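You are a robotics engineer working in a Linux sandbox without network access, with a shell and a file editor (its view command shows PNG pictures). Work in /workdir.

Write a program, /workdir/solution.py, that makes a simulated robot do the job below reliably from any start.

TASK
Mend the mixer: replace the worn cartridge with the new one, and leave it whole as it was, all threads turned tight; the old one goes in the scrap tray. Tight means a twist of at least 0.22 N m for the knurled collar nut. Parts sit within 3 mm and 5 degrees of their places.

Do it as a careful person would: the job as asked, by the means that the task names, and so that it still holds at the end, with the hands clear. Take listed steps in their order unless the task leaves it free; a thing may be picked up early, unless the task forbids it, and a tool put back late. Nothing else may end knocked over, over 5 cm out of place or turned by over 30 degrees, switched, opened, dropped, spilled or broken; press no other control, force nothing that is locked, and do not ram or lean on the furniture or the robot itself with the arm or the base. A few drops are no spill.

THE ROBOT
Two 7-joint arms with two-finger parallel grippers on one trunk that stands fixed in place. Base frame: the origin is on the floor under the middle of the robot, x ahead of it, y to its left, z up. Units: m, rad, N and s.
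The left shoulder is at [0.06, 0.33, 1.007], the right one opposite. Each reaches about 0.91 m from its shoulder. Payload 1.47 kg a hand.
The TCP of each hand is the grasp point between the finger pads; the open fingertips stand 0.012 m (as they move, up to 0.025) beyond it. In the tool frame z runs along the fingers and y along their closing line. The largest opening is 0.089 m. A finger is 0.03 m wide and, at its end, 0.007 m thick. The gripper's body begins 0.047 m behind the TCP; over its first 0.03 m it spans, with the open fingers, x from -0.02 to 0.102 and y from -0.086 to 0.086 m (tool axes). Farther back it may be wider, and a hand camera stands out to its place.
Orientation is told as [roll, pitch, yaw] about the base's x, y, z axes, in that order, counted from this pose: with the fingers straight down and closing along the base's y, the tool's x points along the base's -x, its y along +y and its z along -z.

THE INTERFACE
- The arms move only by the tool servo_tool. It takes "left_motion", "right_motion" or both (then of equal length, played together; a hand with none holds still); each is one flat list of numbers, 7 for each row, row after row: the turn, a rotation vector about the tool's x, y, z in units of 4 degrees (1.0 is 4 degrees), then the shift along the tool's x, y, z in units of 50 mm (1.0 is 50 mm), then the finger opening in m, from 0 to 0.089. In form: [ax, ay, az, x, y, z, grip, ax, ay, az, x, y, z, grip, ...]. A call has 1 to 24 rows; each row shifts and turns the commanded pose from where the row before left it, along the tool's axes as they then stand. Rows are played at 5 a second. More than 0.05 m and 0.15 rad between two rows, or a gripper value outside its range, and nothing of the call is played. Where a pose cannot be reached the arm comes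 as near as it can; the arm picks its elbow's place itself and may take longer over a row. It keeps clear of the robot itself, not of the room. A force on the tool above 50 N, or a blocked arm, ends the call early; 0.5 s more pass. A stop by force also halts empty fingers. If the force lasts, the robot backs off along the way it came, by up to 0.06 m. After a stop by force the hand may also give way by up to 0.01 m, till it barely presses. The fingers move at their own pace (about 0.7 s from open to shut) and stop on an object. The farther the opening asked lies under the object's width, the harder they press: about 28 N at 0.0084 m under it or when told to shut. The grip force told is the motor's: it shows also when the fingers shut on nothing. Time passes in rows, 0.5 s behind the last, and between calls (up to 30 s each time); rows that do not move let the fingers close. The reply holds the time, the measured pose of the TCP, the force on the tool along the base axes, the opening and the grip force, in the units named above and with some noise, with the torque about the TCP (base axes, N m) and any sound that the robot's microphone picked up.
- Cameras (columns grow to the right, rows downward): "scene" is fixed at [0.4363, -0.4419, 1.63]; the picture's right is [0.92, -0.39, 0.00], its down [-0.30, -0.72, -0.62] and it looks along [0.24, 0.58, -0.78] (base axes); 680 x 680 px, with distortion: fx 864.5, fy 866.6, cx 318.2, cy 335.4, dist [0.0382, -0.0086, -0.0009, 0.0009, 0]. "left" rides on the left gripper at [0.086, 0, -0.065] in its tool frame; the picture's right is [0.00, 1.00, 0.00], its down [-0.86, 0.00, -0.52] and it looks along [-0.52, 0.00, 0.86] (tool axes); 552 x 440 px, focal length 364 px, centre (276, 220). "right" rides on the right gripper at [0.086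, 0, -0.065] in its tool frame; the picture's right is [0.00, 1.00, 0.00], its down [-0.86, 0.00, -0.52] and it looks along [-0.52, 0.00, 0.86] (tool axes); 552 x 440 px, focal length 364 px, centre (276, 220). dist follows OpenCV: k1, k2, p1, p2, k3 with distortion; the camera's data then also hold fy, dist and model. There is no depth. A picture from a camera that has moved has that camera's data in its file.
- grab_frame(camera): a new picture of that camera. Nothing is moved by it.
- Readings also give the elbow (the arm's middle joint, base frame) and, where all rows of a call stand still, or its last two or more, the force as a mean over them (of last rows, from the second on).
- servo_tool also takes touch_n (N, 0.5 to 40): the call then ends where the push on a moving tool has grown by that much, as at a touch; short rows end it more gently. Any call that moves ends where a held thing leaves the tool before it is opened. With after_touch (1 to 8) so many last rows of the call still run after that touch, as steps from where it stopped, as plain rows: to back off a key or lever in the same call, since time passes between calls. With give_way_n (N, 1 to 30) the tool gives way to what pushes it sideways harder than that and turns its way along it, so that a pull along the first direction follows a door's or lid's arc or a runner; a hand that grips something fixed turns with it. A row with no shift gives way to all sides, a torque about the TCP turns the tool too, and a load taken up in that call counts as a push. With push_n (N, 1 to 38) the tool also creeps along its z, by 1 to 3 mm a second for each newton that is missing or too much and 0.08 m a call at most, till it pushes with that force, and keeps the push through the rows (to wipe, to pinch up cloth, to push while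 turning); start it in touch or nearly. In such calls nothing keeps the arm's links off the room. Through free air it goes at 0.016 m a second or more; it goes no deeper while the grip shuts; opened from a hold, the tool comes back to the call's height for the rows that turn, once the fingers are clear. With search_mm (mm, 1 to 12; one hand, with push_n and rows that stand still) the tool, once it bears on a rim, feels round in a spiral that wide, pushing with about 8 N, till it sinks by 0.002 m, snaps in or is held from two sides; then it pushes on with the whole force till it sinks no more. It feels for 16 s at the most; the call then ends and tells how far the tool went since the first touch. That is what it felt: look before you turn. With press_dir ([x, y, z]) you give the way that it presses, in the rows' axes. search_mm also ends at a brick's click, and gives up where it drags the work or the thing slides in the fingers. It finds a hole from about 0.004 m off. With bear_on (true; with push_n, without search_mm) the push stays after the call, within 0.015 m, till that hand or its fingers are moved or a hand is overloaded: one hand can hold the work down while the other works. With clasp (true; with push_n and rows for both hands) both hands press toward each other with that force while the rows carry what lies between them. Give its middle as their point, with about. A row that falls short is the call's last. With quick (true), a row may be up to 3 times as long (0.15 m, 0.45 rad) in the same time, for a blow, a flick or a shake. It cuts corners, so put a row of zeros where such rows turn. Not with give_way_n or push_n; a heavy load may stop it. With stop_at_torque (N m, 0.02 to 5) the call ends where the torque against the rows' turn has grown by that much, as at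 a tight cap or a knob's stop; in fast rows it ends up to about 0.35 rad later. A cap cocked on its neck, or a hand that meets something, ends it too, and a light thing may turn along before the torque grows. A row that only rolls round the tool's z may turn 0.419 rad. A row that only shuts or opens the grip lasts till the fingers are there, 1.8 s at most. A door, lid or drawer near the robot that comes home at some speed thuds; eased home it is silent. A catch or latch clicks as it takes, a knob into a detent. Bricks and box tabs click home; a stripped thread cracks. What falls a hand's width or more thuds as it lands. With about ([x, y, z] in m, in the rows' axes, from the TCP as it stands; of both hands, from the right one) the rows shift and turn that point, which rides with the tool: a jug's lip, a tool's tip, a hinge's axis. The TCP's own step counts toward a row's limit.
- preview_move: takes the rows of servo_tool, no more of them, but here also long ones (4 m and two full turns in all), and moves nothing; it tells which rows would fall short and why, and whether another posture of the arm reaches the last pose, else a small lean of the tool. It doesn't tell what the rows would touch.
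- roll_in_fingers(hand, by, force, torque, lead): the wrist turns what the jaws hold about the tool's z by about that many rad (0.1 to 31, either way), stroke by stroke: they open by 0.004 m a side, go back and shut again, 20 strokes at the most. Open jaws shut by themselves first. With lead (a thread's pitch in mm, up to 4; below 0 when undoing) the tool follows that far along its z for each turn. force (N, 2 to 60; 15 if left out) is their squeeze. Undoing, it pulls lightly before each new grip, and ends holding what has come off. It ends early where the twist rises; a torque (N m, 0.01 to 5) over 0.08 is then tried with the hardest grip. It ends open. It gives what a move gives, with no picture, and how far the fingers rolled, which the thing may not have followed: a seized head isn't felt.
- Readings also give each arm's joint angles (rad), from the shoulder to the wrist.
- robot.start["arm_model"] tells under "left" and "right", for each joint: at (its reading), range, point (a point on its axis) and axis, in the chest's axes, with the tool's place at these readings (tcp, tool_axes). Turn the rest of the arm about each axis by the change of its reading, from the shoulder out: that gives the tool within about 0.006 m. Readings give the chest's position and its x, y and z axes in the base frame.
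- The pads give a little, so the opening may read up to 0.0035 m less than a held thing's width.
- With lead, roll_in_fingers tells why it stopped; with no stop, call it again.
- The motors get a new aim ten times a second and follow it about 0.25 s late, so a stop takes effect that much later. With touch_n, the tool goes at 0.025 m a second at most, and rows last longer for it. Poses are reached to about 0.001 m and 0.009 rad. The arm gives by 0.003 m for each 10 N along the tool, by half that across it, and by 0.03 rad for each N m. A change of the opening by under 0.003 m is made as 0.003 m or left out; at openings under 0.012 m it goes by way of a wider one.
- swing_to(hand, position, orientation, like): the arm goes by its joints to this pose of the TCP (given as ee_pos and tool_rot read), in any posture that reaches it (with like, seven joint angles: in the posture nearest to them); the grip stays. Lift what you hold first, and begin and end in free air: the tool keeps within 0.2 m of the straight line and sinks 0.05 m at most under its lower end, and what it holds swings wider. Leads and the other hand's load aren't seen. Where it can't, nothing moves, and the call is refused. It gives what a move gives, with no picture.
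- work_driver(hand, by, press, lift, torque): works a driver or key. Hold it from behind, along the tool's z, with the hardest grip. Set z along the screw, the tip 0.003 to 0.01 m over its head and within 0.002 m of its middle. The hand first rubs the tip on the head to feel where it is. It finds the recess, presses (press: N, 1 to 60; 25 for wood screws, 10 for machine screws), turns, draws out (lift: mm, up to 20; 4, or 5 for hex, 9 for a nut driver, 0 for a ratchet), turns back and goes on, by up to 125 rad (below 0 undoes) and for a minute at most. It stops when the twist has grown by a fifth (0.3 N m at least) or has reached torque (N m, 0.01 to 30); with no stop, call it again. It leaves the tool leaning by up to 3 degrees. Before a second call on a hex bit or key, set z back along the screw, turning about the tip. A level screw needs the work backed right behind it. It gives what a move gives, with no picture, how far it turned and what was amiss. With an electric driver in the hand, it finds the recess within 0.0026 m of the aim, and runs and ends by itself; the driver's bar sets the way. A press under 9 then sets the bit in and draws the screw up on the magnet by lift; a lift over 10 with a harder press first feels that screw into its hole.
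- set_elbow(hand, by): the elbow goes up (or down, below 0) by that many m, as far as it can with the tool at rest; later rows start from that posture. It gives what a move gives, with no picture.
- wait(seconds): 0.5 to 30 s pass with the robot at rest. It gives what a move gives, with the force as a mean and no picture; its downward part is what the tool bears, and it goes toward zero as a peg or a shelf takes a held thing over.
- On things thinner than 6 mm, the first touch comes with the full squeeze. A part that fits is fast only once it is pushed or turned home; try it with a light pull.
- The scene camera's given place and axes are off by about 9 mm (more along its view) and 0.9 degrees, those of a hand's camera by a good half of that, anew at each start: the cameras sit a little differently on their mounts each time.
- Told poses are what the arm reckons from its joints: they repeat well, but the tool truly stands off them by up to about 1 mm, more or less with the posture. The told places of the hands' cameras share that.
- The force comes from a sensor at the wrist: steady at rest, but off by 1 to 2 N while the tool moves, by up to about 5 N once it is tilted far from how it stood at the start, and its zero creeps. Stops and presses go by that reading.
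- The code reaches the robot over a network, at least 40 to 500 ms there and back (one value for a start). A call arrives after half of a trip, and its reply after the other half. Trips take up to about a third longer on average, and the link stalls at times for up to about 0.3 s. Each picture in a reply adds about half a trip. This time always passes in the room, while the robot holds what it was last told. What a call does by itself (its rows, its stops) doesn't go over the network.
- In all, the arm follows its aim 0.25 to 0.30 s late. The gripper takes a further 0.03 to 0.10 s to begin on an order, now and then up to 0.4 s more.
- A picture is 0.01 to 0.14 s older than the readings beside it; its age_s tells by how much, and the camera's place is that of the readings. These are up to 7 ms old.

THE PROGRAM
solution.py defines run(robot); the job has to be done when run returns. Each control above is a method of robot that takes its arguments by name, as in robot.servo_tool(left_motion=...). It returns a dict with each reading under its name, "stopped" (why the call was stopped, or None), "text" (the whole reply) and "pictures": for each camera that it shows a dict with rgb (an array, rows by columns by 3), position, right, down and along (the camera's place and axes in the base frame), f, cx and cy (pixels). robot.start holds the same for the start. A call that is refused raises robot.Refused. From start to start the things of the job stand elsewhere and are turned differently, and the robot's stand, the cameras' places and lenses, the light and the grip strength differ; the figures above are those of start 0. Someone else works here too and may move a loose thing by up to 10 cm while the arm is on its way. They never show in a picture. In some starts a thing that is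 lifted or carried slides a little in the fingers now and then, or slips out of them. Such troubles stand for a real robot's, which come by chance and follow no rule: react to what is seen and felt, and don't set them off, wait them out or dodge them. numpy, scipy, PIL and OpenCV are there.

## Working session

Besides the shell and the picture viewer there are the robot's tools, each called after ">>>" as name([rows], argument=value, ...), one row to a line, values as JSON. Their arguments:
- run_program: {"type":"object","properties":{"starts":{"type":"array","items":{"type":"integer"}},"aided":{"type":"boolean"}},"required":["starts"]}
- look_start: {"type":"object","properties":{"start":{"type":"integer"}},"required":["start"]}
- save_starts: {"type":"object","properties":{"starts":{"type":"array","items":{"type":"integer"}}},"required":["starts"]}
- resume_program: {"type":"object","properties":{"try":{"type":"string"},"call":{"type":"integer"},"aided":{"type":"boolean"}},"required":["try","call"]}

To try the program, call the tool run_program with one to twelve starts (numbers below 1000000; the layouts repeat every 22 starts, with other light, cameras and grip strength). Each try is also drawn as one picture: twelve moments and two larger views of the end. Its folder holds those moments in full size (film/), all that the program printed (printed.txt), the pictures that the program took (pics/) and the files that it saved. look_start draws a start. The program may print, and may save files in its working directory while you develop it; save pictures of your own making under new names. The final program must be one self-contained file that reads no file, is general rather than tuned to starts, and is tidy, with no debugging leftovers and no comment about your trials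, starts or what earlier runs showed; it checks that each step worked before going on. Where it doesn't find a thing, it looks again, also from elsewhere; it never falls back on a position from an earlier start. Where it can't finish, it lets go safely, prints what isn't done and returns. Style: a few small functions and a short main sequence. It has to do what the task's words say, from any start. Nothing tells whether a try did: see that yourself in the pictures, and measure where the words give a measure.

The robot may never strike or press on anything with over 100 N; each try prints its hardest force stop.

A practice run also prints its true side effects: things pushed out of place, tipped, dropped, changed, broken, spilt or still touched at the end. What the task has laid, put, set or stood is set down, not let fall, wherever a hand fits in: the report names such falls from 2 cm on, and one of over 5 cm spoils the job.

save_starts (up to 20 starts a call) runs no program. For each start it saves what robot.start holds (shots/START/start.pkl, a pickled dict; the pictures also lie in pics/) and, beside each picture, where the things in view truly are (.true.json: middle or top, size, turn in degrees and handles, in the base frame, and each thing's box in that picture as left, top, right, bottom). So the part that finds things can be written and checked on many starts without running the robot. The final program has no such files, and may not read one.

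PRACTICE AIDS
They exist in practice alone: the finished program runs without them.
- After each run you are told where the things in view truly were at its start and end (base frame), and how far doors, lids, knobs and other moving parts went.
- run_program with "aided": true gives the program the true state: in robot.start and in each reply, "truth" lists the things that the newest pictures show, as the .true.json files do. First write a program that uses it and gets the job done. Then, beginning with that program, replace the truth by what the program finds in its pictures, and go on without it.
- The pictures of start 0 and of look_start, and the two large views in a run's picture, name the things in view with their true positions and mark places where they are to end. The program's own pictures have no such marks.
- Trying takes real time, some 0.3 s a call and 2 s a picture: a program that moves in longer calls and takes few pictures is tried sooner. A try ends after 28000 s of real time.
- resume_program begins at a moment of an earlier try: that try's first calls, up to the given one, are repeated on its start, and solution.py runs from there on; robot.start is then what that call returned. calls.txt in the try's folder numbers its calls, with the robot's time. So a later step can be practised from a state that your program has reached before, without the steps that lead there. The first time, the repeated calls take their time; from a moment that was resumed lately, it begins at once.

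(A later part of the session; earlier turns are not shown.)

```bash
cd /workdir && cat > dev/lib2.py <<'E'
import numpy as np, cv2, pickle, time
from scipy.spatial.transform import Rotation as Rot

DOWN = np.diag([-1.0, 1.0, -1.0])
UP = np.array([0.0, 0.0, 1.0])
OPEN = 0.089

def unit(v):
    return v / np.linalg.norm(v, axis=-1, keepdims=True)
def turn(v):
    return Rot.from_rotvec(v).as_matrix()
def wrap(a):
    return (a + np.pi) % (2 * np.pi) - np.pi
def flat(a):
    return np.array([np.cos(a), np.sin(a), 0.0])
def hand_axes(heading, lean=0.0):
    """camera toward heading; lean>0 swings the fingers toward the camera's side"""
    return turn(UP * heading) @ turn([0, -lean, 0]) @ np.diag([1.0, -1.0, -1.0])
def tip_reach(gap):
    return np.interp(gap, [0, 0.024, 0.035, 0.05, 0.07, 0.089], [0.025, 0.025, 0.0244, 0.0229, 0.0186, 0.012])

class Arm:
    def __init__(s, robot, side):
        s.robot, s.side = robot, side
        s.shoulder = np.array([0.06, 0.33 if side=='left' else -0.33, 1.007])
        s.take(robot.start)
        s.grip = OPEN if s.gap > 0.085 else (0.0 if robot.start[side+'_finger_force']>5 else s.gap)
    def take(s, r):
        k = s.side + '_'
        s.reply = r
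        s.pos = np.array(r[k + 'ee_pos'], float)
        s.R = Rot.from_euler('xyz', r[k + 'tool_rot']).as_matrix() @ DOWN
        s.gap = r[k + 'finger_gap']
        s.force = np.array(r.get(k+'mean force', r[k + 'ft_force']), float)
        s.torque = np.array(r[k + 'ft_torque'], float)
        s.joints = np.array(r[k + 'joint angles'], float)
        return r
    def posture(s, pos, R):
        out = pos - s.shoulder
        u = unit(np.cross(np.cross(UP, out), R[:, 2]))
        u = -u
        wrist = pos - 0.247 * R[:, 2] - 0.076 * u
        return np.linalg.norm(wrist - s.shoulder), np.arctan2(-u @ R[:, 1], u @ R[:, 0])
    def rows_to(s, pos, R, step=0.04, swing_step=0.13):
        z0, z1 = s.R[:, 2], R[:, 2]
        c = np.cross(z0, z1); n = np.linalg.norm(c)
        swing = c / max(n, 1e-9) * np.arctan2(n, z0 @ z1)
        M = (turn(swing) @ s.R).T @ R
        roll = np.arctan2(M[1, 0], M[0, 0])
        now = s.joints[6] * (-1 if s.side == 'left' else 1)
        want = s.posture(np.asarray(pos), R)[1] - now
        roll += 2 * np.pi * np.round((want - roll) / (2 * np.pi))
        d = np.asarray(pos, float) - s.pos
        n = int(max(1, np.ceil(np.linalg.norm(d) / step), np.ceil((np.linalg.norm(swing) + abs(roll)) / swing_step)))
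        Rs = [turn(swing * i / n) @ s.R @ turn(UP * roll * i / n) for i in range(n + 1)]
        return [[*(Rot.from_matrix(A.T @ B).as_rotvec() / np.radians(4)), *(A.T @ d / n / 0.05), s.grip] for A, B in zip(Rs, Rs[1:])]
    def play(s, rows, **kw):
        for i in range(0, len(rows), 24):
            r = s.take(s.robot.servo_tool(**{s.side + '_motion': [float(v) for row in rows[i:i + 24] for v in row]}, **kw))
            if r['stopped']:
                break
        return r
    def move(s, pos, R=None, step=0.04, swing_step=0.13, **kw):
        return s.play(s.rows_to(pos, s.R if R is None else R, step, swing_step), **kw)
    def settle(s, pos, R, tol=0.0005):
        for i in range(3):
            if np.linalg.norm(s.pos-pos)<tol: break
            s.move(pos,R)
    def shift(s, d, step=0.04, **kw):
        n=int(np.ceil(np.linalg.norm(d)/step))
        return s.play([[0,0,0,*(s.R.T@np.array(d)/n/0.05),s.grip]]*n, **kw)
    def roll(s, a, step=0.4, dz=0.0, **kw):
        n=int(np.ceil(abs(a)/step))
        return s.play([[0,0,a/n/np.radians(4),0,0,dz/n/0.05,s.grip]]*n, **kw)
    def jaws(s, g, n=1, **kw):
        s.grip = g
        return s.play([[0]*6+[g]]*n, **kw)
    def heading(s):
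        return np.arctan2(s.R[1,0], s.R[0,0])
    def say(s, tag=''):
        r=s.reply
        st=r['stopped']
        print(tag, 't', r['t'], 'p', s.pos, 'rot', r[s.side+'_tool_rot'], 'gap', s.gap, 'F', s.force, 'T', s.torque, 'q7', s.joints[6], 'STOP '+st[:150] if st else '')

def truth(robot, cam='left', names=('nut','cartridge','lever','mixer')):
    r = robot.grab_frame(camera=cam)
    print('    ', ' | '.join(f"{t['name'][:7]} {t['centre']} {t['yaw']} {t['tilt']}" for t in r['truth'] if any(n in t['name'] for n in names)))
    return {t['name']: t for t in r['truth']}
def extra(r):
    print('   ', {k:v for k,v in r.items() if not k.startswith(('left_','right_','chest','truth','text','pict'))})
E
cat > dev/e7.py <<'E'
def run(robot):
    L = Arm(robot, 'left'); Rr = Arm(robot,'right')
    print(L.posture(L.pos,L.R), L.joints, Rr.posture(Rr.pos,Rr.R), Rr.joints)
    T = {t['name']: t for t in robot.start['truth']}
    ax = np.array(T['knurled collar nut']['centre'])
    def at(z, dx=0, dy=0): return np.array([ax[0]+dx, ax[1]+dy, z])
    R=hand_axes(0)
    L.move([0.5,0.25,1.08],R); L.say(); print(L.posture(L.pos,L.R), L.joints)
    L.grip=0.07
    L.move(at(0.99),R); L.say(); print(L.posture(L.pos,L.R), L.joints)
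    L.move(at(0.925),R,step=0.02); L.settle(at(0.925),R); L.say(); truth(robot)
    L.jaws(0); L.say('shut')
    L.shift([0,0,0.04],step=0.01); L.say(); print([ (t['name'],t['centre']) for t in L.reply['truth'] if 'lever' in t['name']])
    L.move(at(0.965,0.03,0.36)); L.move(at(0.78,0.03,0.36)); L.shift([0,0,-0.03],step=0.003,touch_n=2); L.say()
    L.jaws(0.07); L.shift([0,0,0.2]); truth(robot)
    az=np.arctan2(ax[1]-0.33,ax[0]-0.06)
    R0=hand_axes(az-2.6)
    L.move(at(0.97),R0); L.move(at(0.897),R0,step=0.02); L.settle(at(0.897),R0); L.say(); print(L.joints)
    for k in range(8):
        L.jaws(0); L.say('shut')
        if k==0:
            for i in range(6): L.roll(-0.03); L.say('  small')
            L.roll(-1.12); L.say('  ')
            for i in range(3): L.roll(-1.3); L.say('  ')
        else:
            L.roll(-5.2); L.say('  stroke')
        L.shift([0,0,0.003],step=0.001); L.say('  pull'); truth(robot)
        if L.force[2]>-2.5: break
        L.shift([0,0,-0.00175]); L.jaws(0.062); L.roll(5.2); L.say('  back')
    L.shift([0,0,0.06],step=0.01); L.say(); truth(robot)
E
cat dev/lib2.py dev/e7.py > solution.py
```

```text
(no output)
```

>>> run_program(starts=[5], aided=true)

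```text
start 5: the program ran to its end; ended at 56 s after 36 calls; force stops 0; side effects: tap collar is still touched; picture: runs/009_start5/film.png
truly, at the start (base frame, m): new cartridge middle [0.57, 0.207, 0.777], turned 88.0 degrees; knurled collar nut middle [0.68, 0.07, 0.884], turned -90.0 degrees; tap lever middle [0.644, 0.07, 0.921], turned -90.0 degrees; scrap tray inside top [0.755, -0.162, 0.756], turned -90.0 degrees
truly, at the end (base frame, m): new cartridge middle [0.57, 0.207, 0.777], turned 88.0 degrees; knurled collar nut middle [0.68, 0.07, 0.946], turned -154.0 degrees; tap lever middle [0.673, 0.431, 0.762], turned -90.0 degrees; worn cartridge middle [0.68, 0.07, 0.95], turned -90.0 degrees; scrap tray inside top [0.753, -0.161, 0.756], turned -90.0 degrees; mixer tap middle [0.678, 0.029, 0.878], turned -90.0 degrees; tap kit board middle [0.714, 0.071, 0.751], turned -90.0 degrees; scrap tray middle [0.753, -0.161, 0.766], turned -90.0 degrees; tap leaflet middle [0.97, -0.042, 0.873], turned -92.0 degrees
 row 7 (left hand): the force on the tool changed by as much as was asked; the commanded pose now lies on the row's line, as far along as th
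     new car [0.57, 0.207, 0.777] 88.0 0 | knurled [0.68, 0.07, 0.884] -90.0 0 | tap lev [0.673, 0.431, 0.762] -90.0 0 | mixer t [0.68, 0.027, 0.819] -90.0 0
 t 37.2 p [0.6806 0.0704 0.8972] rot [0.0, -0.005, 0.148] gap 0.0704 F [0.2 0.1 0.3] T [-0.01  0.04  0.  ] q7 -2.527 
[ 0.283  0.801  0.197  1.089 -0.152  1.26  -2.527]
shut t 39.2 p [0.6806 0.0699 0.8976] rot [-0.002, -0.007, 0.148] gap 0.0504 F [-0.07 -0.07  0.16] T [-0.03 -0.06  0.08] q7 -2.525 
  small t 40.1 p [0.6806 0.0699 0.8976] rot [-0.002, -0.007, 0.171] gap 0.0504 F [-0.1  0.7  0.3] T [-0.23 -0.01 -0.04] q7 -2.505 
  small t 41.0 p [0.6806 0.0699 0.8976] rot [-0.002, -0.005, 0.202] gap 0.0504 F [-0.5  1.1  1.1] T [0.1  0.09 0.01] q7 -2.475 
  small t 42.0 p [0.6806 0.07   0.8976] rot [-0.002, -0.006, 0.236] gap 0.0504 F [ 0.9 -0.3  0. ] T [ 0.18  0.01 -0.09] q7 -2.443 
  small t 43.0 p [0.6806 0.07   0.8976] rot [0.0, -0.005, 0.262] gap 0.0504 F [-0.6  1.1  0.8] T [-0.01  0.1   0.06] q7 -2.419 
  small t 43.9 p [0.6806 0.07   0.8976] rot [-0.002, -0.005, 0.291] gap 0.0504 F [ 0.6 -0.5 -0.1] T [ 0.22  0.03 -0.06] q7 -2.391 
  small t 44.8 p [0.6806 0.07   0.8976] rot [0.0, -0.005, 0.323] gap 0.0504 F [-0.8  0.8  0.7] T [-0.12  0.07 -0.05] q7 -2.361 
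   t 46.2 p [0.6801 0.0706 0.8977] rot [-0.002, -0.002, 1.438] gap 0.05 F [-1.5  1.   1.9] T [-0.04  0.04 -0.28] q7 -1.323 
   t 47.7 p [0.6794 0.0701 0.898 ] rot [-0.002, -0.002, 2.744] gap 0.05 F [-3.2  2.4  2.9] T [-0.25  0.11 -0.3 ] q7 -0.087 
   t 49.3 p [0.6796 0.0693 0.8982] rot [0.002, 0.005, -2.246] gap 0.05 F [-1.2 -0.4  2.5] T [ 0.07 -0.03 -0.3 ] q7 1.127 
   t 50.8 p [0.6806 0.0692 0.8988] rot [0.0, 0.0, -0.937] gap 0.05 F [-0.8 -1.4  2.5] T [-0.03  0.07  0.02] q7 2.374 
  pull t 52.2 p [0.6806 0.0692 0.8988] rot [0.0, 0.0, -0.939] gap 0.05 F [ 2.6 -3.3 -0.2] T [-0.1   0.09  0.03] q7 2.372 
     new car [0.57, 0.207, 0.777] 88.0 0 | knurled [0.68, 0.07, 0.885] -154.0 0 | tap lev [0.673, 0.431, 0.762] -90.0 0 | worn ca [0.68, 0.07, 0.889] -90.0 0 | mixer t [0.68, 0.027, 0.819] -90.0 0
 t 55.4 p [0.6797 0.0695 0.9607] rot [0.002, 0.009, -0.936] gap 0.05 F [  0.3   0.1 -20. ] T [0.08 0.01 0.  ] q7 2.417 
     new car [0.57, 0.207, 0.777] 88.0 0 | knurled [0.68, 0.07, 0.946] -154.0 2 | tap lev [0.673, 0.431, 0.762] -90.0 0 | worn ca [0.68, 0.07, 0.95] -90.0 2 | mixer t [0.678, 0.029, 0.878] -90.0 2
```

```bash
cd /workdir; d=$(ls -d runs/* | tail -1); cut -c1-250 $d/printed.txt | head -90; cat $d/calls.txt | tail -1
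```

```text
(np.float64(0.44492692824821806), np.float64(2.677239328404098)) [ 1.19  -0.607 -0.471  2.028 -0.264  1.663 -2.374] (np.float64(0.49847378330246317), np.float64(-2.5397656381591283)) [ 0.949 -0.298 -0.276  1.794 -0.079  1.635 -2.461]
 t 6.4 p [0.5007 0.2497 1.0795] rot [0.003, 0.002, 3.142] gap 0.0888 F [0.1 0.  0. ] T [0. 0. 0.] q7 0.211 
(np.float64(0.48974404578227504), np.float64(-0.18064046460600308)) [ 0.552 -0.115 -0.349  1.838 -0.037  1.41   0.211]
 t 9.0 p [0.6796 0.0702 0.9892] rot [0.0, -0.003, 3.14] gap 0.07 F [-0.2  0.1 -0.1] T [-0.01 -0.04  0.  ] q7 0.316 
(np.float64(0.6391380347208333), np.float64(-0.39544091476441895)) [ 0.52   0.853 -0.302  0.745  0.229  1.569  0.316]
 t 13.4 p [0.6798 0.0692 0.9248] rot [0.003, 0.004, 3.14] gap 0.07 F [ 0.1  0.2 -0.2] T [-0.03  0.02 -0.01] q7 0.297 
     new car [0.57, 0.207, 0.777] 88.0 0 | knurled [0.68, 0.07, 0.884] -90.0 0 | tap lev [0.644, 0.07, 0.921] -90.0 0 | mixer t [0.68, 0.026, 0.819] -90.0 0
shut t 15.6 p [0.68   0.0697 0.925 ] rot [0.003, 0.005, 3.142] gap 0.048 F [ 0.16  0.5  -0.16] T [-0.06  0.    0.  ] q7 0.298 
 t 17.1 p [0.6797 0.0698 0.9644] rot [0.003, 0.004, 3.14] gap 0.048 F [ 0.2 -0.2 -0.8] T [ 0.04  0.01 -0.01] q7 0.309 
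[('tap lever', [0.644, 0.07, 0.96])]
 t 23.8 p [0.7097 0.4312 0.7659] rot [0.003, 0.005, 3.142] gap 0.048 F [-0.3  0.3  0.3] T [-0.02 -0.01  0.  ] q7 -0.335 STOP stopped in row 7 (left hand): the force on the tool changed by as much as was asked; the commanded pose now lies on the row's
     new car [0.57, 0.207, 0.777] 88.0 0 | knurled [0.68, 0.07, 0.884] -90.0 0 | tap lev [0.673, 0.431, 0.762] -90.0 0 | mixer t [0.68, 0.027, 0.819] -90.0 0
 t 37.2 p [0.6806 0.0704 0.8972] rot [0.0, -0.005, 0.148] gap 0.0704 F [0.2 0.1 0.3] T [-0.01  0.04  0.  ] q7 -2.527 
[ 0.283  0.801  0.197  1.089 -0.152  1.26  -2.527]
shut t 39.2 p [0.6806 0.0699 0.8976] rot [-0.002, -0.007, 0.148] gap 0.0504 F [-0.07 -0.07  0.16] T [-0.03 -0.06  0.08] q7 -2.525 
  small t 40.1 p [0.6806 0.0699 0.8976] rot [-0.002, -0.007, 0.171] gap 0.0504 F [-0.1  0.7  0.3] T [-0.23 -0.01 -0.04] q7 -2.505 
  small t 41.0 p [0.6806 0.0699 0.8976] rot [-0.002, -0.005, 0.202] gap 0.0504 F [-0.5  1.1  1.1] T [0.1  0.09 0.01] q7 -2.475 
  small t 42.0 p [0.6806 0.07   0.8976] rot [-0.002, -0.006, 0.236] gap 0.0504 F [ 0.9 -0.3  0. ] T [ 0.18  0.01 -0.09] q7 -2.443 
  small t 43.0 p [0.6806 0.07   0.8976] rot [0.0, -0.005, 0.262] gap 0.0504 F [-0.6  1.1  0.8] T [-0.01  0.1   0.06] q7 -2.419 
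  small t 43.9 p [0.6806 0.07   0.8976] rot [-0.002, -0.005, 0.291] gap 0.0504 F [ 0.6 -0.5 -0.1] T [ 0.22  0.03 -0.06] q7 -2.391 
  small t 44.8 p [0.6806 0.07   0.8976] rot [0.0, -0.005, 0.323] gap 0.0504 F [-0.8  0.8  0.7] T [-0.12  0.07 -0.05] q7 -2.361 
   t 46.2 p [0.6801 0.0706 0.8977] rot [-0.002, -0.002, 1.438] gap 0.05 F [-1.5  1.   1.9] T [-0.04  0.04 -0.28] q7 -1.323 
   t 47.7 p [0.6794 0.0701 0.898 ] rot [-0.002, -0.002, 2.744] gap 0.05 F [-3.2  2.4  2.9] T [-0.25  0.11 -0.3 ] q7 -0.087 
   t 49.3 p [0.6796 0.0693 0.8982] rot [0.002, 0.005, -2.246] gap 0.05 F [-1.2 -0.4  2.5] T [ 0.07 -0.03 -0.3 ] q7 1.127 
   t 50.8 p [0.6806 0.0692 0.8988] rot [0.0, 0.0, -0.937] gap 0.05 F [-0.8 -1.4  2.5] T [-0.03  0.07  0.02] q7 2.374 
  pull t 52.2 p [0.6806 0.0692 0.8988] rot [0.0, 0.0, -0.939] gap 0.05 F [ 2.6 -3.3 -0.2] T [-0.1   0.09  0.03] q7 2.372 
     new car [0.57, 0.207, 0.777] 88.0 0 | knurled [0.68, 0.07, 0.885] -154.0 0 | tap lev [0.673, 0.431, 0.762] -90.0 0 | worn ca [0.68, 0.07, 0.889] -90.0 0 | mixer t [0.68, 0.027, 0.819] -90.0 0
 t 55.4 p [0.6797 0.0695 0.9607] rot [0.002, 0.009, -0.936] gap 0.05 F [  0.3   0.1 -20. ] T [0.08 0.01 0.  ] q7 2.417 
     new car [0.57, 0.207, 0.777] 88.0 0 | knurled [0.68, 0.07, 0.946] -154.0 2 | tap lev [0.673, 0.431, 0.762] -90.0 0 | worn ca [0.68, 0.07, 0.95] -90.0 2 | mixer t [0.678, 0.029, 0.878] -90.0 2
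36 55.5 s grab_frame
```

```bash
cd /workdir && cat runs/009_start5/calls.txt | sed -n 15,26p; cat > dev/e8.py <<'E'
def nutyaw(r):
    return [(t['centre'],t['yaw']) for t in r['truth'] if 'nut' in t['name'] or 'mixer' in t['name']]
def run(robot):
    L = Arm(robot, 'left')
    L.say()
    L.roll(-2.0); L.jaws(0); L.say('shut')
    def sample(tag,n=5):
        T=[];F=[]
        for i in range(n):
            L.take(robot.wait(seconds=0.5)); T.append(L.torque); F.append(L.force)
        T=np.array(T);F=np.array(F)
        print(tag, 'hd %.3f'%L.heading(), L.pos, 'Tz', T[:,2], 'Txy sd', T[:,:2].std(0).round(2), 'F', F.mean(0).round(1), F.std(0).round(1), L.gap, nutyaw(L.reply))
    sample('0',8)
    for i in range(14):
        r=L.roll(0.05); sample('cw'); 
        if 'sound' in r['text'] or 'heard' in r['text']: print(r['text'][-300:])
    extra(r)
    for i in range(8):
        r=L.roll(-0.05); sample('ccw',3); 
    for i in range(6):
        r=L.shift([0,0,0.001]); sample('up',2); 
E
cat dev/lib2.py dev/e8.py > solution.py
```

```text
15 27.1 s servo_tool
16 27.2 s grab_frame
17 32.9 s servo_tool
18 34.4 s servo_tool
19 35.4 s servo_tool
20 36.3 s servo_tool
21 37.2 s servo_tool
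22 39.2 s servo_tool
23 40.1 s servo_tool
24 41.0 s servo_tool
25 42.0 s servo_tool
26 43.0 s servo_tool
```

>>> resume_program(try="009_start5", call=21, aided=true)

```text
start 5: the program ran to its end; ended at 203 s after 144 calls; force stops 0; side effects: tap collar is still touched; picture: runs/010_start5/film.png
truly, at the start (base frame, m): new cartridge middle [0.57, 0.207, 0.777], turned 88.0 degrees; knurled collar nut middle [0.68, 0.07, 0.884], turned -90.0 degrees; tap lever middle [0.644, 0.07, 0.921], turned -90.0 degrees; scrap tray inside top [0.755, -0.162, 0.756], turned -90.0 degrees
truly, at the end (base frame, m): new cartridge middle [0.57, 0.207, 0.777], turned 88.0 degrees; knurled collar nut middle [0.68, 0.07, 0.884], turned -104.0 degrees; tap lever middle [0.673, 0.431, 0.762], turned -90.0 degrees; worn cartridge middle [0.68, 0.07, 0.889], turned -90.0 degrees; scrap tray inside top [0.755, -0.162, 0.756], turned -90.0 degrees; mixer tap middle [0.68, 0.027, 0.819], turned -90.0 degrees; tap kit board middle [0.715, 0.07, 0.751], turned -90.0 degrees; scrap tray middle [0.755, -0.162, 0.766], turned -90.0 degrees; tap leaflet middle [0.97, -0.042, 0.873], turned -92.0 degrees
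-4.712]}
ccw hd -1.660 [0.6799 0.0699 0.897 ] Tz [-0.56 -0.44 -0.44] Txy sd [0.05 0.04] F [-1.3 -0.  -0. ] [0.4 0.7 0. ] 0.05 [([0.68, 0.07, 0.884], -107.0), ([0.68, 0.026, 0.819], -90.0)]
ccw hd -1.608 [0.6801 0.0708 0.8969] Tz [-0.51 -0.39 -0.34] Txy sd [0.02 0.01] F [-1.5  2.5 -0.3] [0.1 0.1 0. ] 0.0504 [([0.68, 0.07, 0.884], -106.0), ([0.68, 0.026, 0.819], -90.0)]
ccw hd -1.554 [0.6802 0.0698 0.8967] Tz [-0.43 -0.38 -0.25] Txy sd [0.02 0.08] F [-2.1 -0.7 -0.4] [0.9 0.4 0. ] 0.0508 [([0.68, 0.07, 0.884], -106.0), ([0.68, 0.026, 0.819], -90.0)]
ccw hd -1.508 [0.6802 0.0695 0.8967] Tz [-0.37 -0.3  -0.26] Txy sd [0.05 0.04] F [ 0.5 -1.3 -0.1] [0.1 0.1 0. ] 0.0508 [([0.68, 0.07, 0.884], -105.0), ([0.68, 0.026, 0.819], -90.0)]
ccw hd -1.451 [0.6801 0.0708 0.897 ] Tz [-0.32 -0.24 -0.18] Txy sd [0.02 0.01] F [-2.9  0.8  0.2] [0.1 0.1 0.1] 0.0508 [([0.68, 0.07, 0.884], -105.0), ([0.68, 0.026, 0.819], -90.0)]
ccw hd -1.404 [0.6803 0.0698 0.8969] Tz [-0.27 -0.23 -0.2 ] Txy sd [0.02 0.02] F [-3.4  0.3 -0.3] [0.1 0.  0. ] 0.0508 [([0.68, 0.07, 0.884], -105.0), ([0.68, 0.026, 0.819], -90.0)]
ccw hd -1.355 [0.6803 0.0697 0.8969] Tz [-0.22 -0.14 -0.18] Txy sd [0.03 0.04] F [ 0.2 -0.2 -0.3] [0.1 0.  0.1] 0.0508 [([0.68, 0.07, 0.884], -104.0), ([0.68, 0.026, 0.819], -90.0)]
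ccw hd -1.301 [0.6803 0.0698 0.8969] Tz [-0.12 -0.14 -0.07] Txy sd [0.03 0.04] F [0.2 0.1 0. ] [0. 0. 0.] 0.0504 [([0.68, 0.07, 0.884], -104.0), ([0.68, 0.026, 0.819], -90.0)]
up hd -1.299 [0.6804 0.0698 0.8969] Tz [-0.05 -0.04] Txy sd [0.04 0.02] F [ 0.2 -0.  -3.9] [0.2 0.1 0.3] 0.0504 [([0.68, 0.07, 0.884], -104.0), ([0.68, 0.026, 0.819], -90.0)]
up hd -1.299 [0.6804 0.0698 0.8969] Tz [-0.02  0.  ] Txy sd [0.02 0.  ] F [-0.2 -0.  -7. ] [0.1 0.  0.2] 0.0504 [([0.68, 0.07, 0.884], -104.0), ([0.68, 0.026, 0.819], -90.0)]
up hd -1.299 [0.6804 0.0698 0.8969] Tz [-0.03 -0.02] Txy sd [0. 0.] F [-0.4 -0.1 -9.8] [0.1 0.  0.1] 0.0504 [([0.68, 0.07, 0.884], -104.0), ([0.681, 0.026, 0.819], -90.0)]
up hd -1.297 [0.6804 0.0698 0.8969] Tz [0.02 0.01] Txy sd [0.   0.02] F [  0.1  -0.6 -11.4] [0. 0. 0.] 0.0504 [([0.68, 0.07, 0.884], -104.0), ([0.681, 0.026, 0.819], -90.0)]
up hd -1.297 [0.6804 0.0698 0.8969] Tz [0.02 0.02] Txy sd [0.01 0.01] F [  0.7  -1.  -12.7] [0. 0. 0.] 0.0504 [([0.68, 0.07, 0.884], -104.0), ([0.681, 0.026, 0.819], -90.0)]
up hd -1.297 [0.6803 0.0699 0.897 ] Tz [0.03 0.04] Txy sd [0.01 0.  ] F [  1.2  -1.2 -13.9] [0. 0. 0.] 0.0504 [([0.68, 0.07, 0.884], -104.0), ([0.68, 0.027, 0.819], -90.0)]
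```

```bash
cd /workdir; d=$(ls -d runs/* | tail -1); cut -c1-250 $d/printed.txt | head -12; cat $d/calls.txt | tail -1
```

```text
 t 37.2 p [0.6805 0.0704 0.8971] rot [0.0, -0.005, 0.148] gap 0.0704 F [0.2 0.1 0.3] T [-0.01  0.04  0.  ] q7 -2.527 
shut t 41.1 p [0.6806 0.0694 0.897 ] rot [-0.004, 0.002, 2.148] gap 0.05 F [-0.73 -0.83  0.32] T [-0.07  0.01 -0.03] q7 -0.651 
0 hd -0.994 [0.6807 0.0696 0.897 ] Tz [ 0.02 -0.01  0.03  0.    0.02 -0.03  0.03 -0.02] Txy sd [0.07 0.03] F [-1.5 -1.6  0.3] [0. 0. 0.] 0.05 [([0.68, 0.07, 0.884], -90.0), ([0.68, 0.027, 0.819], -90.0)]
cw hd -1.046 [0.6807 0.0696 0.897 ] Tz [0.16 0.12 0.03 0.04 0.06] Txy sd [0.05 0.02] F [-0.3  0.1  0. ] [0.1 0.2 0. ] 0.05 [([0.68, 0.07, 0.884], -93.0), ([0.68, 0.027, 0.819], -90.0)]
cw hd -1.093 [0.6807 0.0696 0.897 ] Tz [0.17 0.19 0.16 0.03 0.09] Txy sd [0.07 0.06] F [-0.2 -0.1  0.1] [0.  0.1 0. ] 0.05 [([0.68, 0.07, 0.884], -96.0), ([0.68, 0.027, 0.819], -90.0)]
cw hd -1.144 [0.6806 0.0696 0.897 ] Tz [0.35 0.26 0.18 0.18 0.17] Txy sd [0.06 0.04] F [-0.2 -0.1  0. ] [0.1 0.1 0. ] 0.05 [([0.68, 0.07, 0.884], -99.0), ([0.68, 0.027, 0.819], -90.0)]
cw hd -1.191 [0.6806 0.0696 0.897 ] Tz [0.39 0.35 0.28 0.24 0.16] Txy sd [0.09 0.04] F [-0.1  0.1 -0.2] [0.1 0.1 0. ] 0.05 [([0.68, 0.07, 0.884], -101.0), ([0.68, 0.027, 0.819], -90.0)]
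cw hd -1.234 [0.6806 0.0696 0.897 ] Tz [0.56 0.47 0.38 0.3  0.27] Txy sd [0.07 0.01] F [-0.2 -0.1  0.2] [0.1 0.1 0.1] 0.05 [([0.68, 0.07, 0.884], -104.0), ([0.68, 0.027, 0.819], -90.0)]
cw hd -1.289 [0.6805 0.0697 0.897 ] Tz [0.69 0.66 0.54 0.43 0.47] Txy sd [0.05 0.07] F [-0.9  0.3  0.4] [0.1 0.2 0.1] 0.0504 [([0.68, 0.07, 0.884], -106.0), ([0.68, 0.027, 0.819], -90.0)]
cw hd -1.337 [0.6805 0.0696 0.8969] Tz [0.57 0.48 0.4  0.36 0.32] Txy sd [0.05 0.05] F [ 0.4 -0.5  0. ] [0. 0. 0.] 0.0504 [([0.68, 0.07, 0.884], -106.0), ([0.68, 0.027, 0.819], -90.0)]
cw hd -1.386 [0.6799 0.0701 0.8969] Tz [0.5  0.39 0.34 0.34 0.28] Txy sd [0.05 0.11] F [-0.6  0.2  0. ] [0.1 0.2 0. ] 0.0508 [([0.68, 0.07, 0.884], -107.0), ([0.68, 0.027, 0.819], -90.0)]
cw hd -1.435 [0.6799 0.0706 0.8969] Tz [0.42 0.38 0.32 0.31 0.26] Txy sd [0.05 0.08] F [-0.7  1.7  0. ] [0.1 0.2 0. ] 0.0508 [([0.68, 0.07, 0.884], -107.0), ([0.68, 0.027, 0.819], -90.0)]
165 203.1 s wait
```

```bash
cd /workdir && sed -n 13,17p runs/010_start5/printed.txt | cut -c1-400; cat >> dev/lib2.py <<'E'

CAM_AT, CAM_ALONG = np.array([0.086, 0, -0.065]), np.array([-0.517, 0, 0.856])
def view_pose(target, dist, heading, lean):
    R = hand_axes(heading, lean)
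    return np.asarray(target) - R @ (CAM_AT + CAM_ALONG * dist), R
SHOTS=[]
def shot(arm, tag=''):
    r = arm.robot.grab_frame(camera=arm.side)
    p = dict(r['pictures'][arm.side]); p['tcp']=arm.pos.copy(); p['R']=arm.R.copy(); p['truth']=r.get('truth'); p['tag']=tag; p['gap']=arm.gap
    SHOTS.append(p)
    return p
E
cat > dev/e9.py <<'E'
def run(robot):
    L = Arm(robot, 'left')
    T = {t['name']: t for t in robot.start['truth']}
    ax = np.array(T['knurled collar nut']['centre']); c=np.array(T['new cartridge']['centre'])
    az=np.arctan2(ax[1]-0.33,ax[0]-0.06)
    tgt=ax+[0,0,0.0]
    for dist,hd,lean in [(0.26,2.4,-0.25),(0.24,1.7,0.0),(0.24,0.9,0.3),(0.25,0,0.6),(0.24,-0.9,0.3),(0.24,-1.7,0.0),(0.26,-2.4,-0.25),(0.24,-2.4,-0.6)]:
        p,R=view_pose(tgt,dist,az+hd,lean)
        print(p.round(3), np.round(L.posture(p,R),3))
        L.move(p,R); L.say(); shot(L,'cal')
    az=np.arctan2(c[1]-0.33,c[0]-0.06)
    for dist,hd,lean in [(0.32,-2.0,0.0),(0.22,-2.0,0.0),(0.22,-0.7,0.0),(0.22,0.7,0.0)]:
        p,R=view_pose(c,dist,az+hd,lean)
        if p[2]<1.0 and np.linalg.norm(c[:2]-ax[:2])<0.22: p,R=view_pose(c,0.33,az+hd,lean)
        L.move(p,R); L.say(); shot(L,'cart')
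    pickle.dump((robot.start['pictures'],SHOTS),open('shots.pkl','wb'))
E
cat dev/lib2.py dev/e9.py > solution.py
```

```text
cw hd -1.487 [0.6803 0.0696 0.897 ] Tz [0.36 0.28 0.26 0.2  0.26] Txy sd [0.03 0.09] F [-1.   0.5  0.2] [0.  0.1 0. ] 0.0508 [([0.68, 0.07, 0.884], -107.0), ([0.68, 0.027, 0.819], -90.0)]
cw hd -1.536 [0.6802 0.0704 0.8969] Tz [0.3  0.25 0.21 0.17 0.23] Txy sd [0.03 0.04] F [-2.5 -0.3  0. ] [0. 0. 0.] 0.0508 [([0.68, 0.07, 0.884], -108.0), ([0.68, 0.027, 0.819], -90.0)]
cw hd -1.587 [0.6803 0.0708 0.8969] Tz [0.22 0.22 0.2  0.22 0.13] Txy sd [0.03 0.06] F [-0.2  1.2  0.1] [0.2 0.3 0. ] 0.0508 [([0.68, 0.07, 0.884], -108.0), ([0.68, 0.027, 0.819], -90.0)]
cw hd -1.643 [0.6803 0.0695 0.8968] Tz [0.15 0.14 0.1  0.12 0.09] Txy sd [0.03 0.07] F [-0.5 -0.6 -0.2] [0.2 0.4 0. ] 0.0504 [([0.68, 0.07, 0.884], -108.0), ([0.68, 0.027, 0.819], -90.0)]
cw hd -1.683 [0.6803 0.0703 0.8971] Tz [0.34 0.28 0.28 0.26 0.21] Txy sd [0.09 0.13] F [-0.   2.3  0.3] [0.3 0.3 0. ] 0.05 [([0.68, 0.07, 0.884], -108.0), ([0.68, 0.027, 0.819], -90.0)]
```

>>> run_program(starts=[1,8,13,14,7], aided=true)

```text
start 1: the program ran to its end; ended at 43 s after 25 calls; force stops 0; side effects: none; picture: runs/011_start1/film.png
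truly, at the start (base frame, m): new cartridge middle [0.556, 0.276, 0.758], turned -93.0 degrees; knurled collar nut middle [0.68, 0.07, 0.884], turned -90.0 degrees; tap lever middle [0.644, 0.07, 0.921], turned -90.0 degrees; scrap tray inside top [0.755, -0.162, 0.756], turned -90.0 degrees
truly, at the end (base frame, m): new cartridge middle [0.556, 0.276, 0.758], turned -93.0 degrees; knurled collar nut middle [0.68, 0.07, 0.884], turned -90.0 degrees; tap lever middle [0.644, 0.07, 0.921], turned -90.0 degrees; scrap tray inside top [0.755, -0.162, 0.756], turned -90.0 degrees; mixer tap middle [0.68, 0.026, 0.819], turned -90.0 degrees; tap kit board middle [0.715, 0.07, 0.751], turned -90.0 degrees; tap leaflet middle [0.961, 0.094, 0.873], turned -86.0 degrees
[0.644 0.148 1.025] [ 0.555 -2.321]
 t 10.0 p [0.6443 0.1487 1.0242] rot [-0.005, -0.248, -1.134] gap 0.0887 F [ 0.1  0.1 -0.1] T [-0.04 -0.02 -0.01] q7 2.023 
[0.69  0.107 1.024] [ 0.649 -1.643]
 t 12.8 p [0.6894 0.1065 1.0258] rot [0.005, 0.0, -1.841] gap 0.0887 F [0.2 0.2 0.4] T [-0.04  0.02 -0.02] q7 1.546 
[0.676 0.068 1.029] [ 0.604 -0.884]
 t 16.0 p [0.6755 0.0677 1.029 ] rot [-0.002, 0.304, -2.637] gap 0.0887 F [0.  0.2 0.5] T [-0.03  0.   -0.02] q7 0.895 
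[0.635 0.089 1.031] [ 0.461 -0.   ]
 t 19.2 p [0.6349 0.0882 1.0319] rot [0.002, 0.595, 2.744] gap 0.0887 F [-0.5  0.6  0. ] T [-0.07 -0.11 -0.02] q7 -0.068 
[0.679 0.075 1.029] [0.604 0.884]
 t 22.5 p [0.6785 0.075  1.0287] rot [0.0, 0.306, 1.848] gap 0.0887 F [-0.1  0.7 -0.2] T [-0.14 -0.02 -0.01] q7 -1.091 
[0.661 0.037 1.024] [0.649 1.643]
 t 25.7 p [0.6615 0.0369 1.0249] rot [-0.002, -0.002, 1.037] gap 0.0887 F [-0.4  0.7  0.4] T [-0.12 -0.07 -0.02] q7 -1.676 
[0.599 0.041 1.025] [0.555 2.321]
 t 28.6 p [0.5993 0.0413 1.0244] rot [0.0, -0.248, 0.351] gap 0.0887 F [ 0.2 -0.1 -0.2] T [ 0.01 -0.02  0.  ] q7 -2.183 
[0.576 0.033 0.978] [0.471 2.37 ]
 t 30.6 p [0.5754 0.0328 0.9785] rot [0.005, -0.598, 0.34] gap 0.0887 F [-0.1 -0.1  0.4] T [ 0.01 -0.03  0.  ] q7 -1.724 
 t 33.8 p [0.5156 0.2077 0.9666] rot [-0.002, 0.0, 1.033] gap 0.0887 F [ 0.1  0.2 -0.1] T [-0.05  0.02  0.  ] q7 -1.848 
 t 35.5 p [0.5423 0.2525 0.8811] rot [0.0, 0.0, 1.032] gap 0.0887 F [0.3 1.1 0.5] T [-0.18  0.03 -0.01] q7 -2.014 
 t 39.0 p [0.5749 0.2551 0.8807] rot [0.004, -0.002, 2.337] gap 0.0887 F [0.1 0.5 0. ] T [-0.07  0.   -0.02] q7 -0.784 
 t 42.4 p [0.5787 0.2922 0.8821] rot [0.004, 0.005, -2.55] gap 0.0887 F [-0.1  0.3  0. ] T [-0.06 -0.02 -0.01] q7 0.459

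start 8: the program ran to its end; ended at 47 s after 25 calls; force stops 0; side effects: none; picture: runs/011_start8/film.png
truly, at the start (base frame, m): new cartridge middle [0.576, 0.379, 0.757], turned -79.0 degrees; knurled collar nut middle [0.68, 0.17, 0.884], turned -90.0 degrees; tap lever middle [0.644, 0.17, 0.921], turned -90.0 degrees; scrap tray inside top [0.755, -0.062, 0.756], turned -90.0 degrees
truly, at the end (base frame, m): new cartridge middle [0.576, 0.379, 0.757], turned -79.0 degrees; knurled collar nut middle [0.68, 0.17, 0.884], turned -90.0 degrees; tap lever middle [0.644, 0.17, 0.921], turned -90.0 degrees; scrap tray inside top [0.755, -0.062, 0.756], turned -90.0 degrees; mixer tap middle [0.68, 0.126, 0.819], turned -90.0 degrees; tap kit board middle [0.715, 0.17, 0.751], turned -90.0 degrees
[0.633 0.242 1.025] [ 0.527 -2.315]
 t 10.3 p [0.6333 0.2428 1.0247] rot [0.0, -0.251, -0.99] gap 0.0888 F [0.  0.8 0.4] T [-0.1   0.   -0.03] q7 2.107 
[0.685 0.208 1.024] [ 0.62  -1.641]
 t 13.6 p [0.6844 0.2079 1.0234] rot [0.002, 0.0, -1.698] gap 0.0888 F [0.2 0.2 0.3] T [-0.03  0.04  0.  ] q7 1.574 
[0.676 0.167 1.029] [ 0.575 -0.884]
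 t 16.9 p [0.6762 0.1661 1.0304] rot [-0.004, 0.304, -2.492] gap 0.0888 F [-0.4  0.7 -0.2] T [-0.1  -0.05 -0.05] q7 1.033 
[0.633 0.182 1.031] [ 0.432 -0.   ]
 t 20.5 p [0.6329 0.1825 1.0311] rot [0.003, 0.597, 2.892] gap 0.0888 F [ 0.4  0.7 -0.2] T [-0.09  0.03 -0.07] q7 -0.005 
[0.678 0.175 1.029] [0.575 0.884]
 t 24.4 p [0.6779 0.1745 1.0295] rot [-0.002, 0.3, 1.992] gap 0.0888 F [0.  0.8 0.4] T [-0.09  0.02 -0.02] q7 -1.063 
[0.666 0.135 1.024] [0.62  1.641]
 t 27.7 p [0.6658 0.1349 1.0248] rot [0.002, 0.002, 1.185] gap 0.0888 F [0.3 0.8 0.2] T [-0.11  0.04  0.  ] q7 -1.62 
[0.604 0.13  1.025] [0.527 2.315]
 t 30.9 p [0.6039 0.1293 1.0241] rot [-0.001, -0.248, 0.492] gap 0.0888 F [ 0.1  0.5 -0.2] T [-0.07  0.02 -0.01] q7 -2.115 
[0.582 0.118 0.978] [0.443 2.362]
 t 32.9 p [0.5827 0.1195 0.9794] rot [0.0, -0.6, 0.491] gap 0.0888 F [0.4 0.5 0. ] T [-0.06  0.04 -0.02] q7 -1.655 
 t 36.6 p [0.5507 0.3027 0.9657] rot [-0.002, -0.004, 1.232] gap 0.0888 F [-0.2  0.3  0.2] T [-0.04 -0.02 -0.01] q7 -1.854 
 t 38.8 p [0.5671 0.3531 0.8795] rot [0.004, 0.007, 1.233] gap 0.0888 F [-0.1  0.4  0.5] T [-0.07 -0.03  0.  ] q7 -1.976 
 t 42.5 p [0.5987 0.3629 0.8807] rot [0.0, 0.002, 2.538] gap 0.0888 F [0.3 0.6 0.4] T [-0.09  0.04 -0.01] q7 -0.74 
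 t 46.3 p [0.5948 0.3988 0.8812] rot [0.001, 0.002, -2.349] gap 0.0888 F [0.4 0.9 0.2] T [-0.13  0.07 -0.01] q7 0.532

start 13: the program ran to its end; ended at 49 s after 25 calls; force stops 0; side effects: none; picture: runs/011_start13/film.png
truly, at the start (base frame, m): new cartridge middle [0.578, 0.287, 0.777], turned -109.0 degrees; knurled collar nut middle [0.68, 0.07, 0.884], turned -90.0 degrees; tap lever middle [0.644, 0.07, 0.921], turned -90.0 degrees; scrap tray inside top [0.755, -0.162, 0.756], turned -90.0 degrees
truly, at the end (base frame, m): new cartridge middle [0.578, 0.287, 0.777], turned -109.0 degrees; knurled collar nut middle [0.68, 0.07, 0.884], turned -90.0 degrees; tap lever middle [0.644, 0.07, 0.921], turned -90.0 degrees; scrap tray inside top [0.755, -0.162, 0.756], turned -90.0 degrees; mixer tap middle [0.68, 0.026, 0.819], turned -90.0 degrees; tap kit board middle [0.715, 0.07, 0.751], turned -90.0 degrees; tap leaflet middle [0.967, 0.079, 0.873], turned -93.0 degrees
[0.644 0.148 1.025] [ 0.555 -2.321]
 t 10.3 p [0.6444 0.1481 1.0246] rot [0.002, -0.248, -1.136] gap 0.0888 F [ 0.1 -0.2  0. ] T [ 0.03  0.01 -0.01] q7 2.049 
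[0.69  0.107 1.024] [ 0.649 -1.643]
 t 13.7 p [0.6892 0.1072 1.0238] rot [0.0, -0.002, -1.841] gap 0.0888 F [ 0.3 -0.1 -0.9] T [0.02 0.04 0.  ] q7 1.562 
[0.676 0.068 1.029] [ 0.604 -0.884]
 t 17.1 p [0.6756 0.0661 1.0305] rot [0.002, 0.299, -2.641] gap 0.0888 F [-0.2  0.3 -0.1] T [-0.03 -0.04 -0.01] q7 0.932 
[0.635 0.089 1.031] [ 0.461 -0.   ]
 t 20.9 p [0.6352 0.0897 1.0311] rot [-0.002, 0.604, 2.747] gap 0.0888 F [ 0.5 -0.7 -0.3] T [0.08 0.04 0.03] q7 -0.038 
[0.679 0.075 1.029] [0.604 0.884]
 t 24.8 p [0.6785 0.0743 1.0291] rot [0.002, 0.304, 1.841] gap 0.0888 F [ 0.   0.1 -0.1] T [-0.03  0.   -0.02] q7 -1.072 
[0.661 0.037 1.024] [0.649 1.643]
 t 28.3 p [0.66   0.0377 1.0251] rot [0.002, -0.002, 1.045] gap 0.0888 F [ 0.4 -0.1  0. ] T [ 0.03  0.05 -0.01] q7 -1.648 
[0.599 0.041 1.025] [0.555 2.321]
 t 31.6 p [0.6004 0.0405 1.0246] rot [0.003, -0.248, 0.346] gap 0.0888 F [ 0.5 -0.3  0.1] T [0.05 0.08 0.02] q7 -2.157 
[0.576 0.033 0.978] [0.471 2.37 ]
 t 34.3 p [0.5752 0.0324 0.9783] rot [0.005, -0.599, 0.34] gap 0.0888 F [ 0.3 -0.5 -0.6] T [ 0.08 -0.01  0.04] q7 -1.703 
 t 38.2 p [0.5394 0.2184 0.9851] rot [0.0, 0.005, 1.06] gap 0.0888 F [ 0.6  0.5 -0.1] T [-0.05  0.08  0.01] q7 -1.866 
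 t 40.4 p [0.5654 0.2628 0.9007] rot [-0.002, -0.003, 1.054] gap 0.0888 F [ 0.6 -0.1 -0.1] T [0.02 0.08 0.  ] q7 -1.984 
 t 44.4 p [0.5971 0.2668 0.9006] rot [-0.003, 0.0, 2.36] gap 0.0888 F [0.2 0.1 0.1] T [-0.01  0.03  0.  ] q7 -0.749 
 t 48.3 p [0.6006 0.3034 0.9006] rot [0.005, -0.002, -2.517] gap 0.0888 F [0.4 0.3 0. ] T [-0.05  0.07 -0.01] q7 0.515

start 14: the program ran to its end; ended at 42 s after 25 calls; force stops 0; side effects: none; picture: runs/011_start14/film.png
truly, at the start (base frame, m): new cartridge middle [0.643, 0.214, 0.789], turned 135.0 degrees; knurled collar nut middle [0.68, 0.07, 0.884], turned -90.0 degrees; tap lever middle [0.644, 0.07, 0.921], turned -90.0 degrees; scrap tray inside top [0.755, -0.162, 0.756], turned -90.0 degrees
truly, at the end (base frame, m): new cartridge middle [0.643, 0.214, 0.789], turned 135.0 degrees; knurled collar nut middle [0.68, 0.07, 0.884], turned -90.0 degrees; tap lever middle [0.644, 0.07, 0.921], turned -90.0 degrees; scrap tray inside top [0.755, -0.162, 0.756], turned -90.0 degrees; mixer tap middle [0.68, 0.026, 0.819], turned -90.0 degrees; tap kit board middle [0.715, 0.07, 0.751], turned -90.0 degrees; tap leaflet middle [1.004, 0.084, 0.873], turned -78.0 degrees
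[0.644 0.148 1.025] [ 0.555 -2.321]
 t 10.0 p [0.6445 0.1484 1.0254] rot [0.0, -0.253, -1.14] gap 0.0887 F [ 0.1 -0.2 -0.1] T [0.04 0.02 0.  ] q7 1.906 
[0.69  0.107 1.024] [ 0.649 -1.643]
 t 12.7 p [0.6895 0.106  1.0243] rot [0.002, 0.003, -1.839] gap 0.0887 F [-0.3 -0.3 -0.2] T [ 0.04 -0.03  0.01] q7 1.524 
[0.676 0.068 1.029] [ 0.604 -0.884]
 t 15.8 p [0.6754 0.0675 1.0295] rot [-0.004, 0.293, -2.643] gap 0.0887 F [-0.1  1.  -0.3] T [-0.13 -0.02 -0.03] q7 0.799 
[0.635 0.089 1.031] [ 0.461 -0.   ]
 t 19.2 p [0.6349 0.0892 1.0302] rot [-0.003, 0.607, 2.744] gap 0.0887 F [-0.1 -0.1 -0.1] T [ 0.   -0.02  0.01] q7 -0.112 
[0.679 0.075 1.029] [0.604 0.884]
 t 22.6 p [0.6794 0.0751 1.0296] rot [0.004, 0.3, 1.85] gap 0.0887 F [-0.1 -0.5  0.1] T [ 0.07 -0.02  0.01] q7 -1.15 
[0.661 0.037 1.024] [0.649 1.643]
 t 25.7 p [0.6608 0.0375 1.0244] rot [0.0, -0.003, 1.045] gap 0.0887 F [ 0.2 -0.1 -0.2] T [0.02 0.04 0.  ] q7 -1.698 
[0.599 0.041 1.025] [0.555 2.321]
 t 28.4 p [0.5983 0.04   1.0239] rot [0.001, -0.252, 0.342] gap 0.0887 F [-0.3  0.5 -0.1] T [-0.06 -0.05 -0.02] q7 -2.258 
[0.576 0.033 0.978] [0.471 2.37 ]
 t 30.4 p [0.5764 0.0328 0.9789] rot [-0.004, -0.597, 0.344] gap 0.0887 F [-0.5  1.1 -0.2] T [-0.13 -0.08 -0.1 ] q7 -1.785 
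 t 33.5 p [0.593  0.145  1.0069] rot [0.0, 0.002, 0.946] gap 0.0887 F [ 0.3  0.1 -0.6] T [-0.03  0.04  0.  ] q7 -1.981 
 t 34.9 p [0.5935 0.1464 1.0071] rot [0.0, 0.0, 0.946] gap 0.0887 F [ 0.2 -0.1 -0.3] T [0.01 0.02 0.01] q7 -1.983 
 t 38.0 p [0.696  0.1476 1.0065] rot [-0.002, -0.002, 2.247] gap 0.0887 F [ 0.1 -0.4 -0.6] T [0.04 0.02 0.  ] q7 -0.775 
 t 41.4 p [0.7172 0.2553 1.0061] rot [0.0, -0.003, -2.642] gap 0.0887 F [-0.2 -0.3 -0.4] T [ 0.05 -0.03  0.  ] q7 0.401

start 7: the program ran to its end; ended at 42 s after 25 calls; force stops 0; side effects: none; picture: runs/011_start7/film.png
truly, at the start (base frame, m): new cartridge middle [0.579, 0.266, 0.777], turned 152.0 degrees; knurled collar nut middle [0.68, 0.12, 0.884], turned -90.0 degrees; tap lever middle [0.644, 0.12, 0.921], turned -90.0 degrees; scrap tray inside top [0.755, -0.112, 0.756], turned -90.0 degrees
truly, at the end (base frame, m): new cartridge middle [0.579, 0.266, 0.777], turned 152.0 degrees; knurled collar nut middle [0.68, 0.12, 0.884], turned -90.0 degrees; tap lever middle [0.644, 0.12, 0.921], turned -90.0 degrees; scrap tray inside top [0.755, -0.112, 0.756], turned -90.0 degrees; mixer tap middle [0.68, 0.076, 0.819], turned -90.0 degrees; tap kit board middle [0.715, 0.12, 0.751], turned -90.0 degrees; tap leaflet middle [1.0, 0.116, 0.873], turned -110.0 degrees
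[0.639 0.195 1.025] [ 0.539 -2.318]
 t 10.2 p [0.6384 0.1959 1.0254] rot [-0.002, -0.246, -1.068] gap 0.0888 F [ 0.4 -0.1 -0.3] T [ 0.01  0.06 -0.01] q7 2.131 
[0.687 0.157 1.024] [ 0.633 -1.642]
 t 13.0 p [0.6877 0.1573 1.024 ] rot [0.007, 0.002, -1.763] gap 0.0888 F [-0.1 -0.4  0. ] T [ 0.06 -0.02  0.01] q7 1.63 
[0.676 0.117 1.029] [ 0.588 -0.884]
 t 16.0 p [0.6752 0.1172 1.0305] rot [-0.002, 0.295, -2.572] gap 0.0888 F [0.8 0.3 0.3] T [-0.01  0.13  0.02] q7 1.051 
[0.634 0.136 1.031] [0.444 0.   ]
 t 19.2 p [0.6347 0.1353 1.031 ] rot [-0.002, 0.604, 2.812] gap 0.0888 F [ 1.8  0.4 -0.9] T [-0.06  0.14 -0.07] q7 0.01 
[0.678 0.125 1.029] [0.588 0.884]
 t 22.4 p [0.6773 0.1243 1.0292] rot [0.002, 0.302, 1.915] gap 0.0888 F [-0.2  0.4 -0.4] T [-0.08 -0.03  0.  ] q7 -0.998 
[0.663 0.086 1.024] [0.633 1.642]
 t 25.4 p [0.6638 0.0871 1.0246] rot [-0.003, 0.0, 1.119] gap 0.0888 F [ 0.2  0.5 -0.5] T [-0.05  0.03  0.  ] q7 -1.564 
[0.601 0.085 1.025] [0.539 2.318]
 t 28.1 p [0.6013 0.0844 1.0246] rot [0.0, -0.251, 0.412] gap 0.0888 F [ 0.6  0.  -0.2] T [0.   0.08 0.01] q7 -2.082 
[0.579 0.075 0.978] [0.455 2.366]
 t 29.9 p [0.5781 0.0756 0.9782] rot [0.005, -0.597, 0.419] gap 0.0888 F [ 1.3 -0.2  0.3] T [0.01 0.18 0.06] q7 -1.641 
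 t 33.1 p [0.5356 0.1943 0.9947] rot [-0.002, -0.002, 1.012] gap 0.0888 F [ 0.3 -0.3  0.2] T [0.05 0.04 0.  ] q7 -1.838 
 t 34.5 p [0.5345 0.194  0.9949] rot [-0.002, -0.002, 1.021] gap 0.0888 F [-0.2 -0.3  0.1] T [ 0.04 -0.03  0.  ] q7 -1.829 
 t 37.9 p [0.6372 0.2037 0.9936] rot [0.009, 0.002, 2.318] gap 0.0888 F [ 0.4 -0.4  0.7] T [0.03 0.02 0.  ] q7 -0.59 
 t 41.2 p [0.6487 0.3128 0.9946] rot [0.0, 0.004, -2.558] gap 0.0888 F [-0.1 -0.3 -0.1] T [ 0.04 -0.01  0.  ] q7 0.578
```

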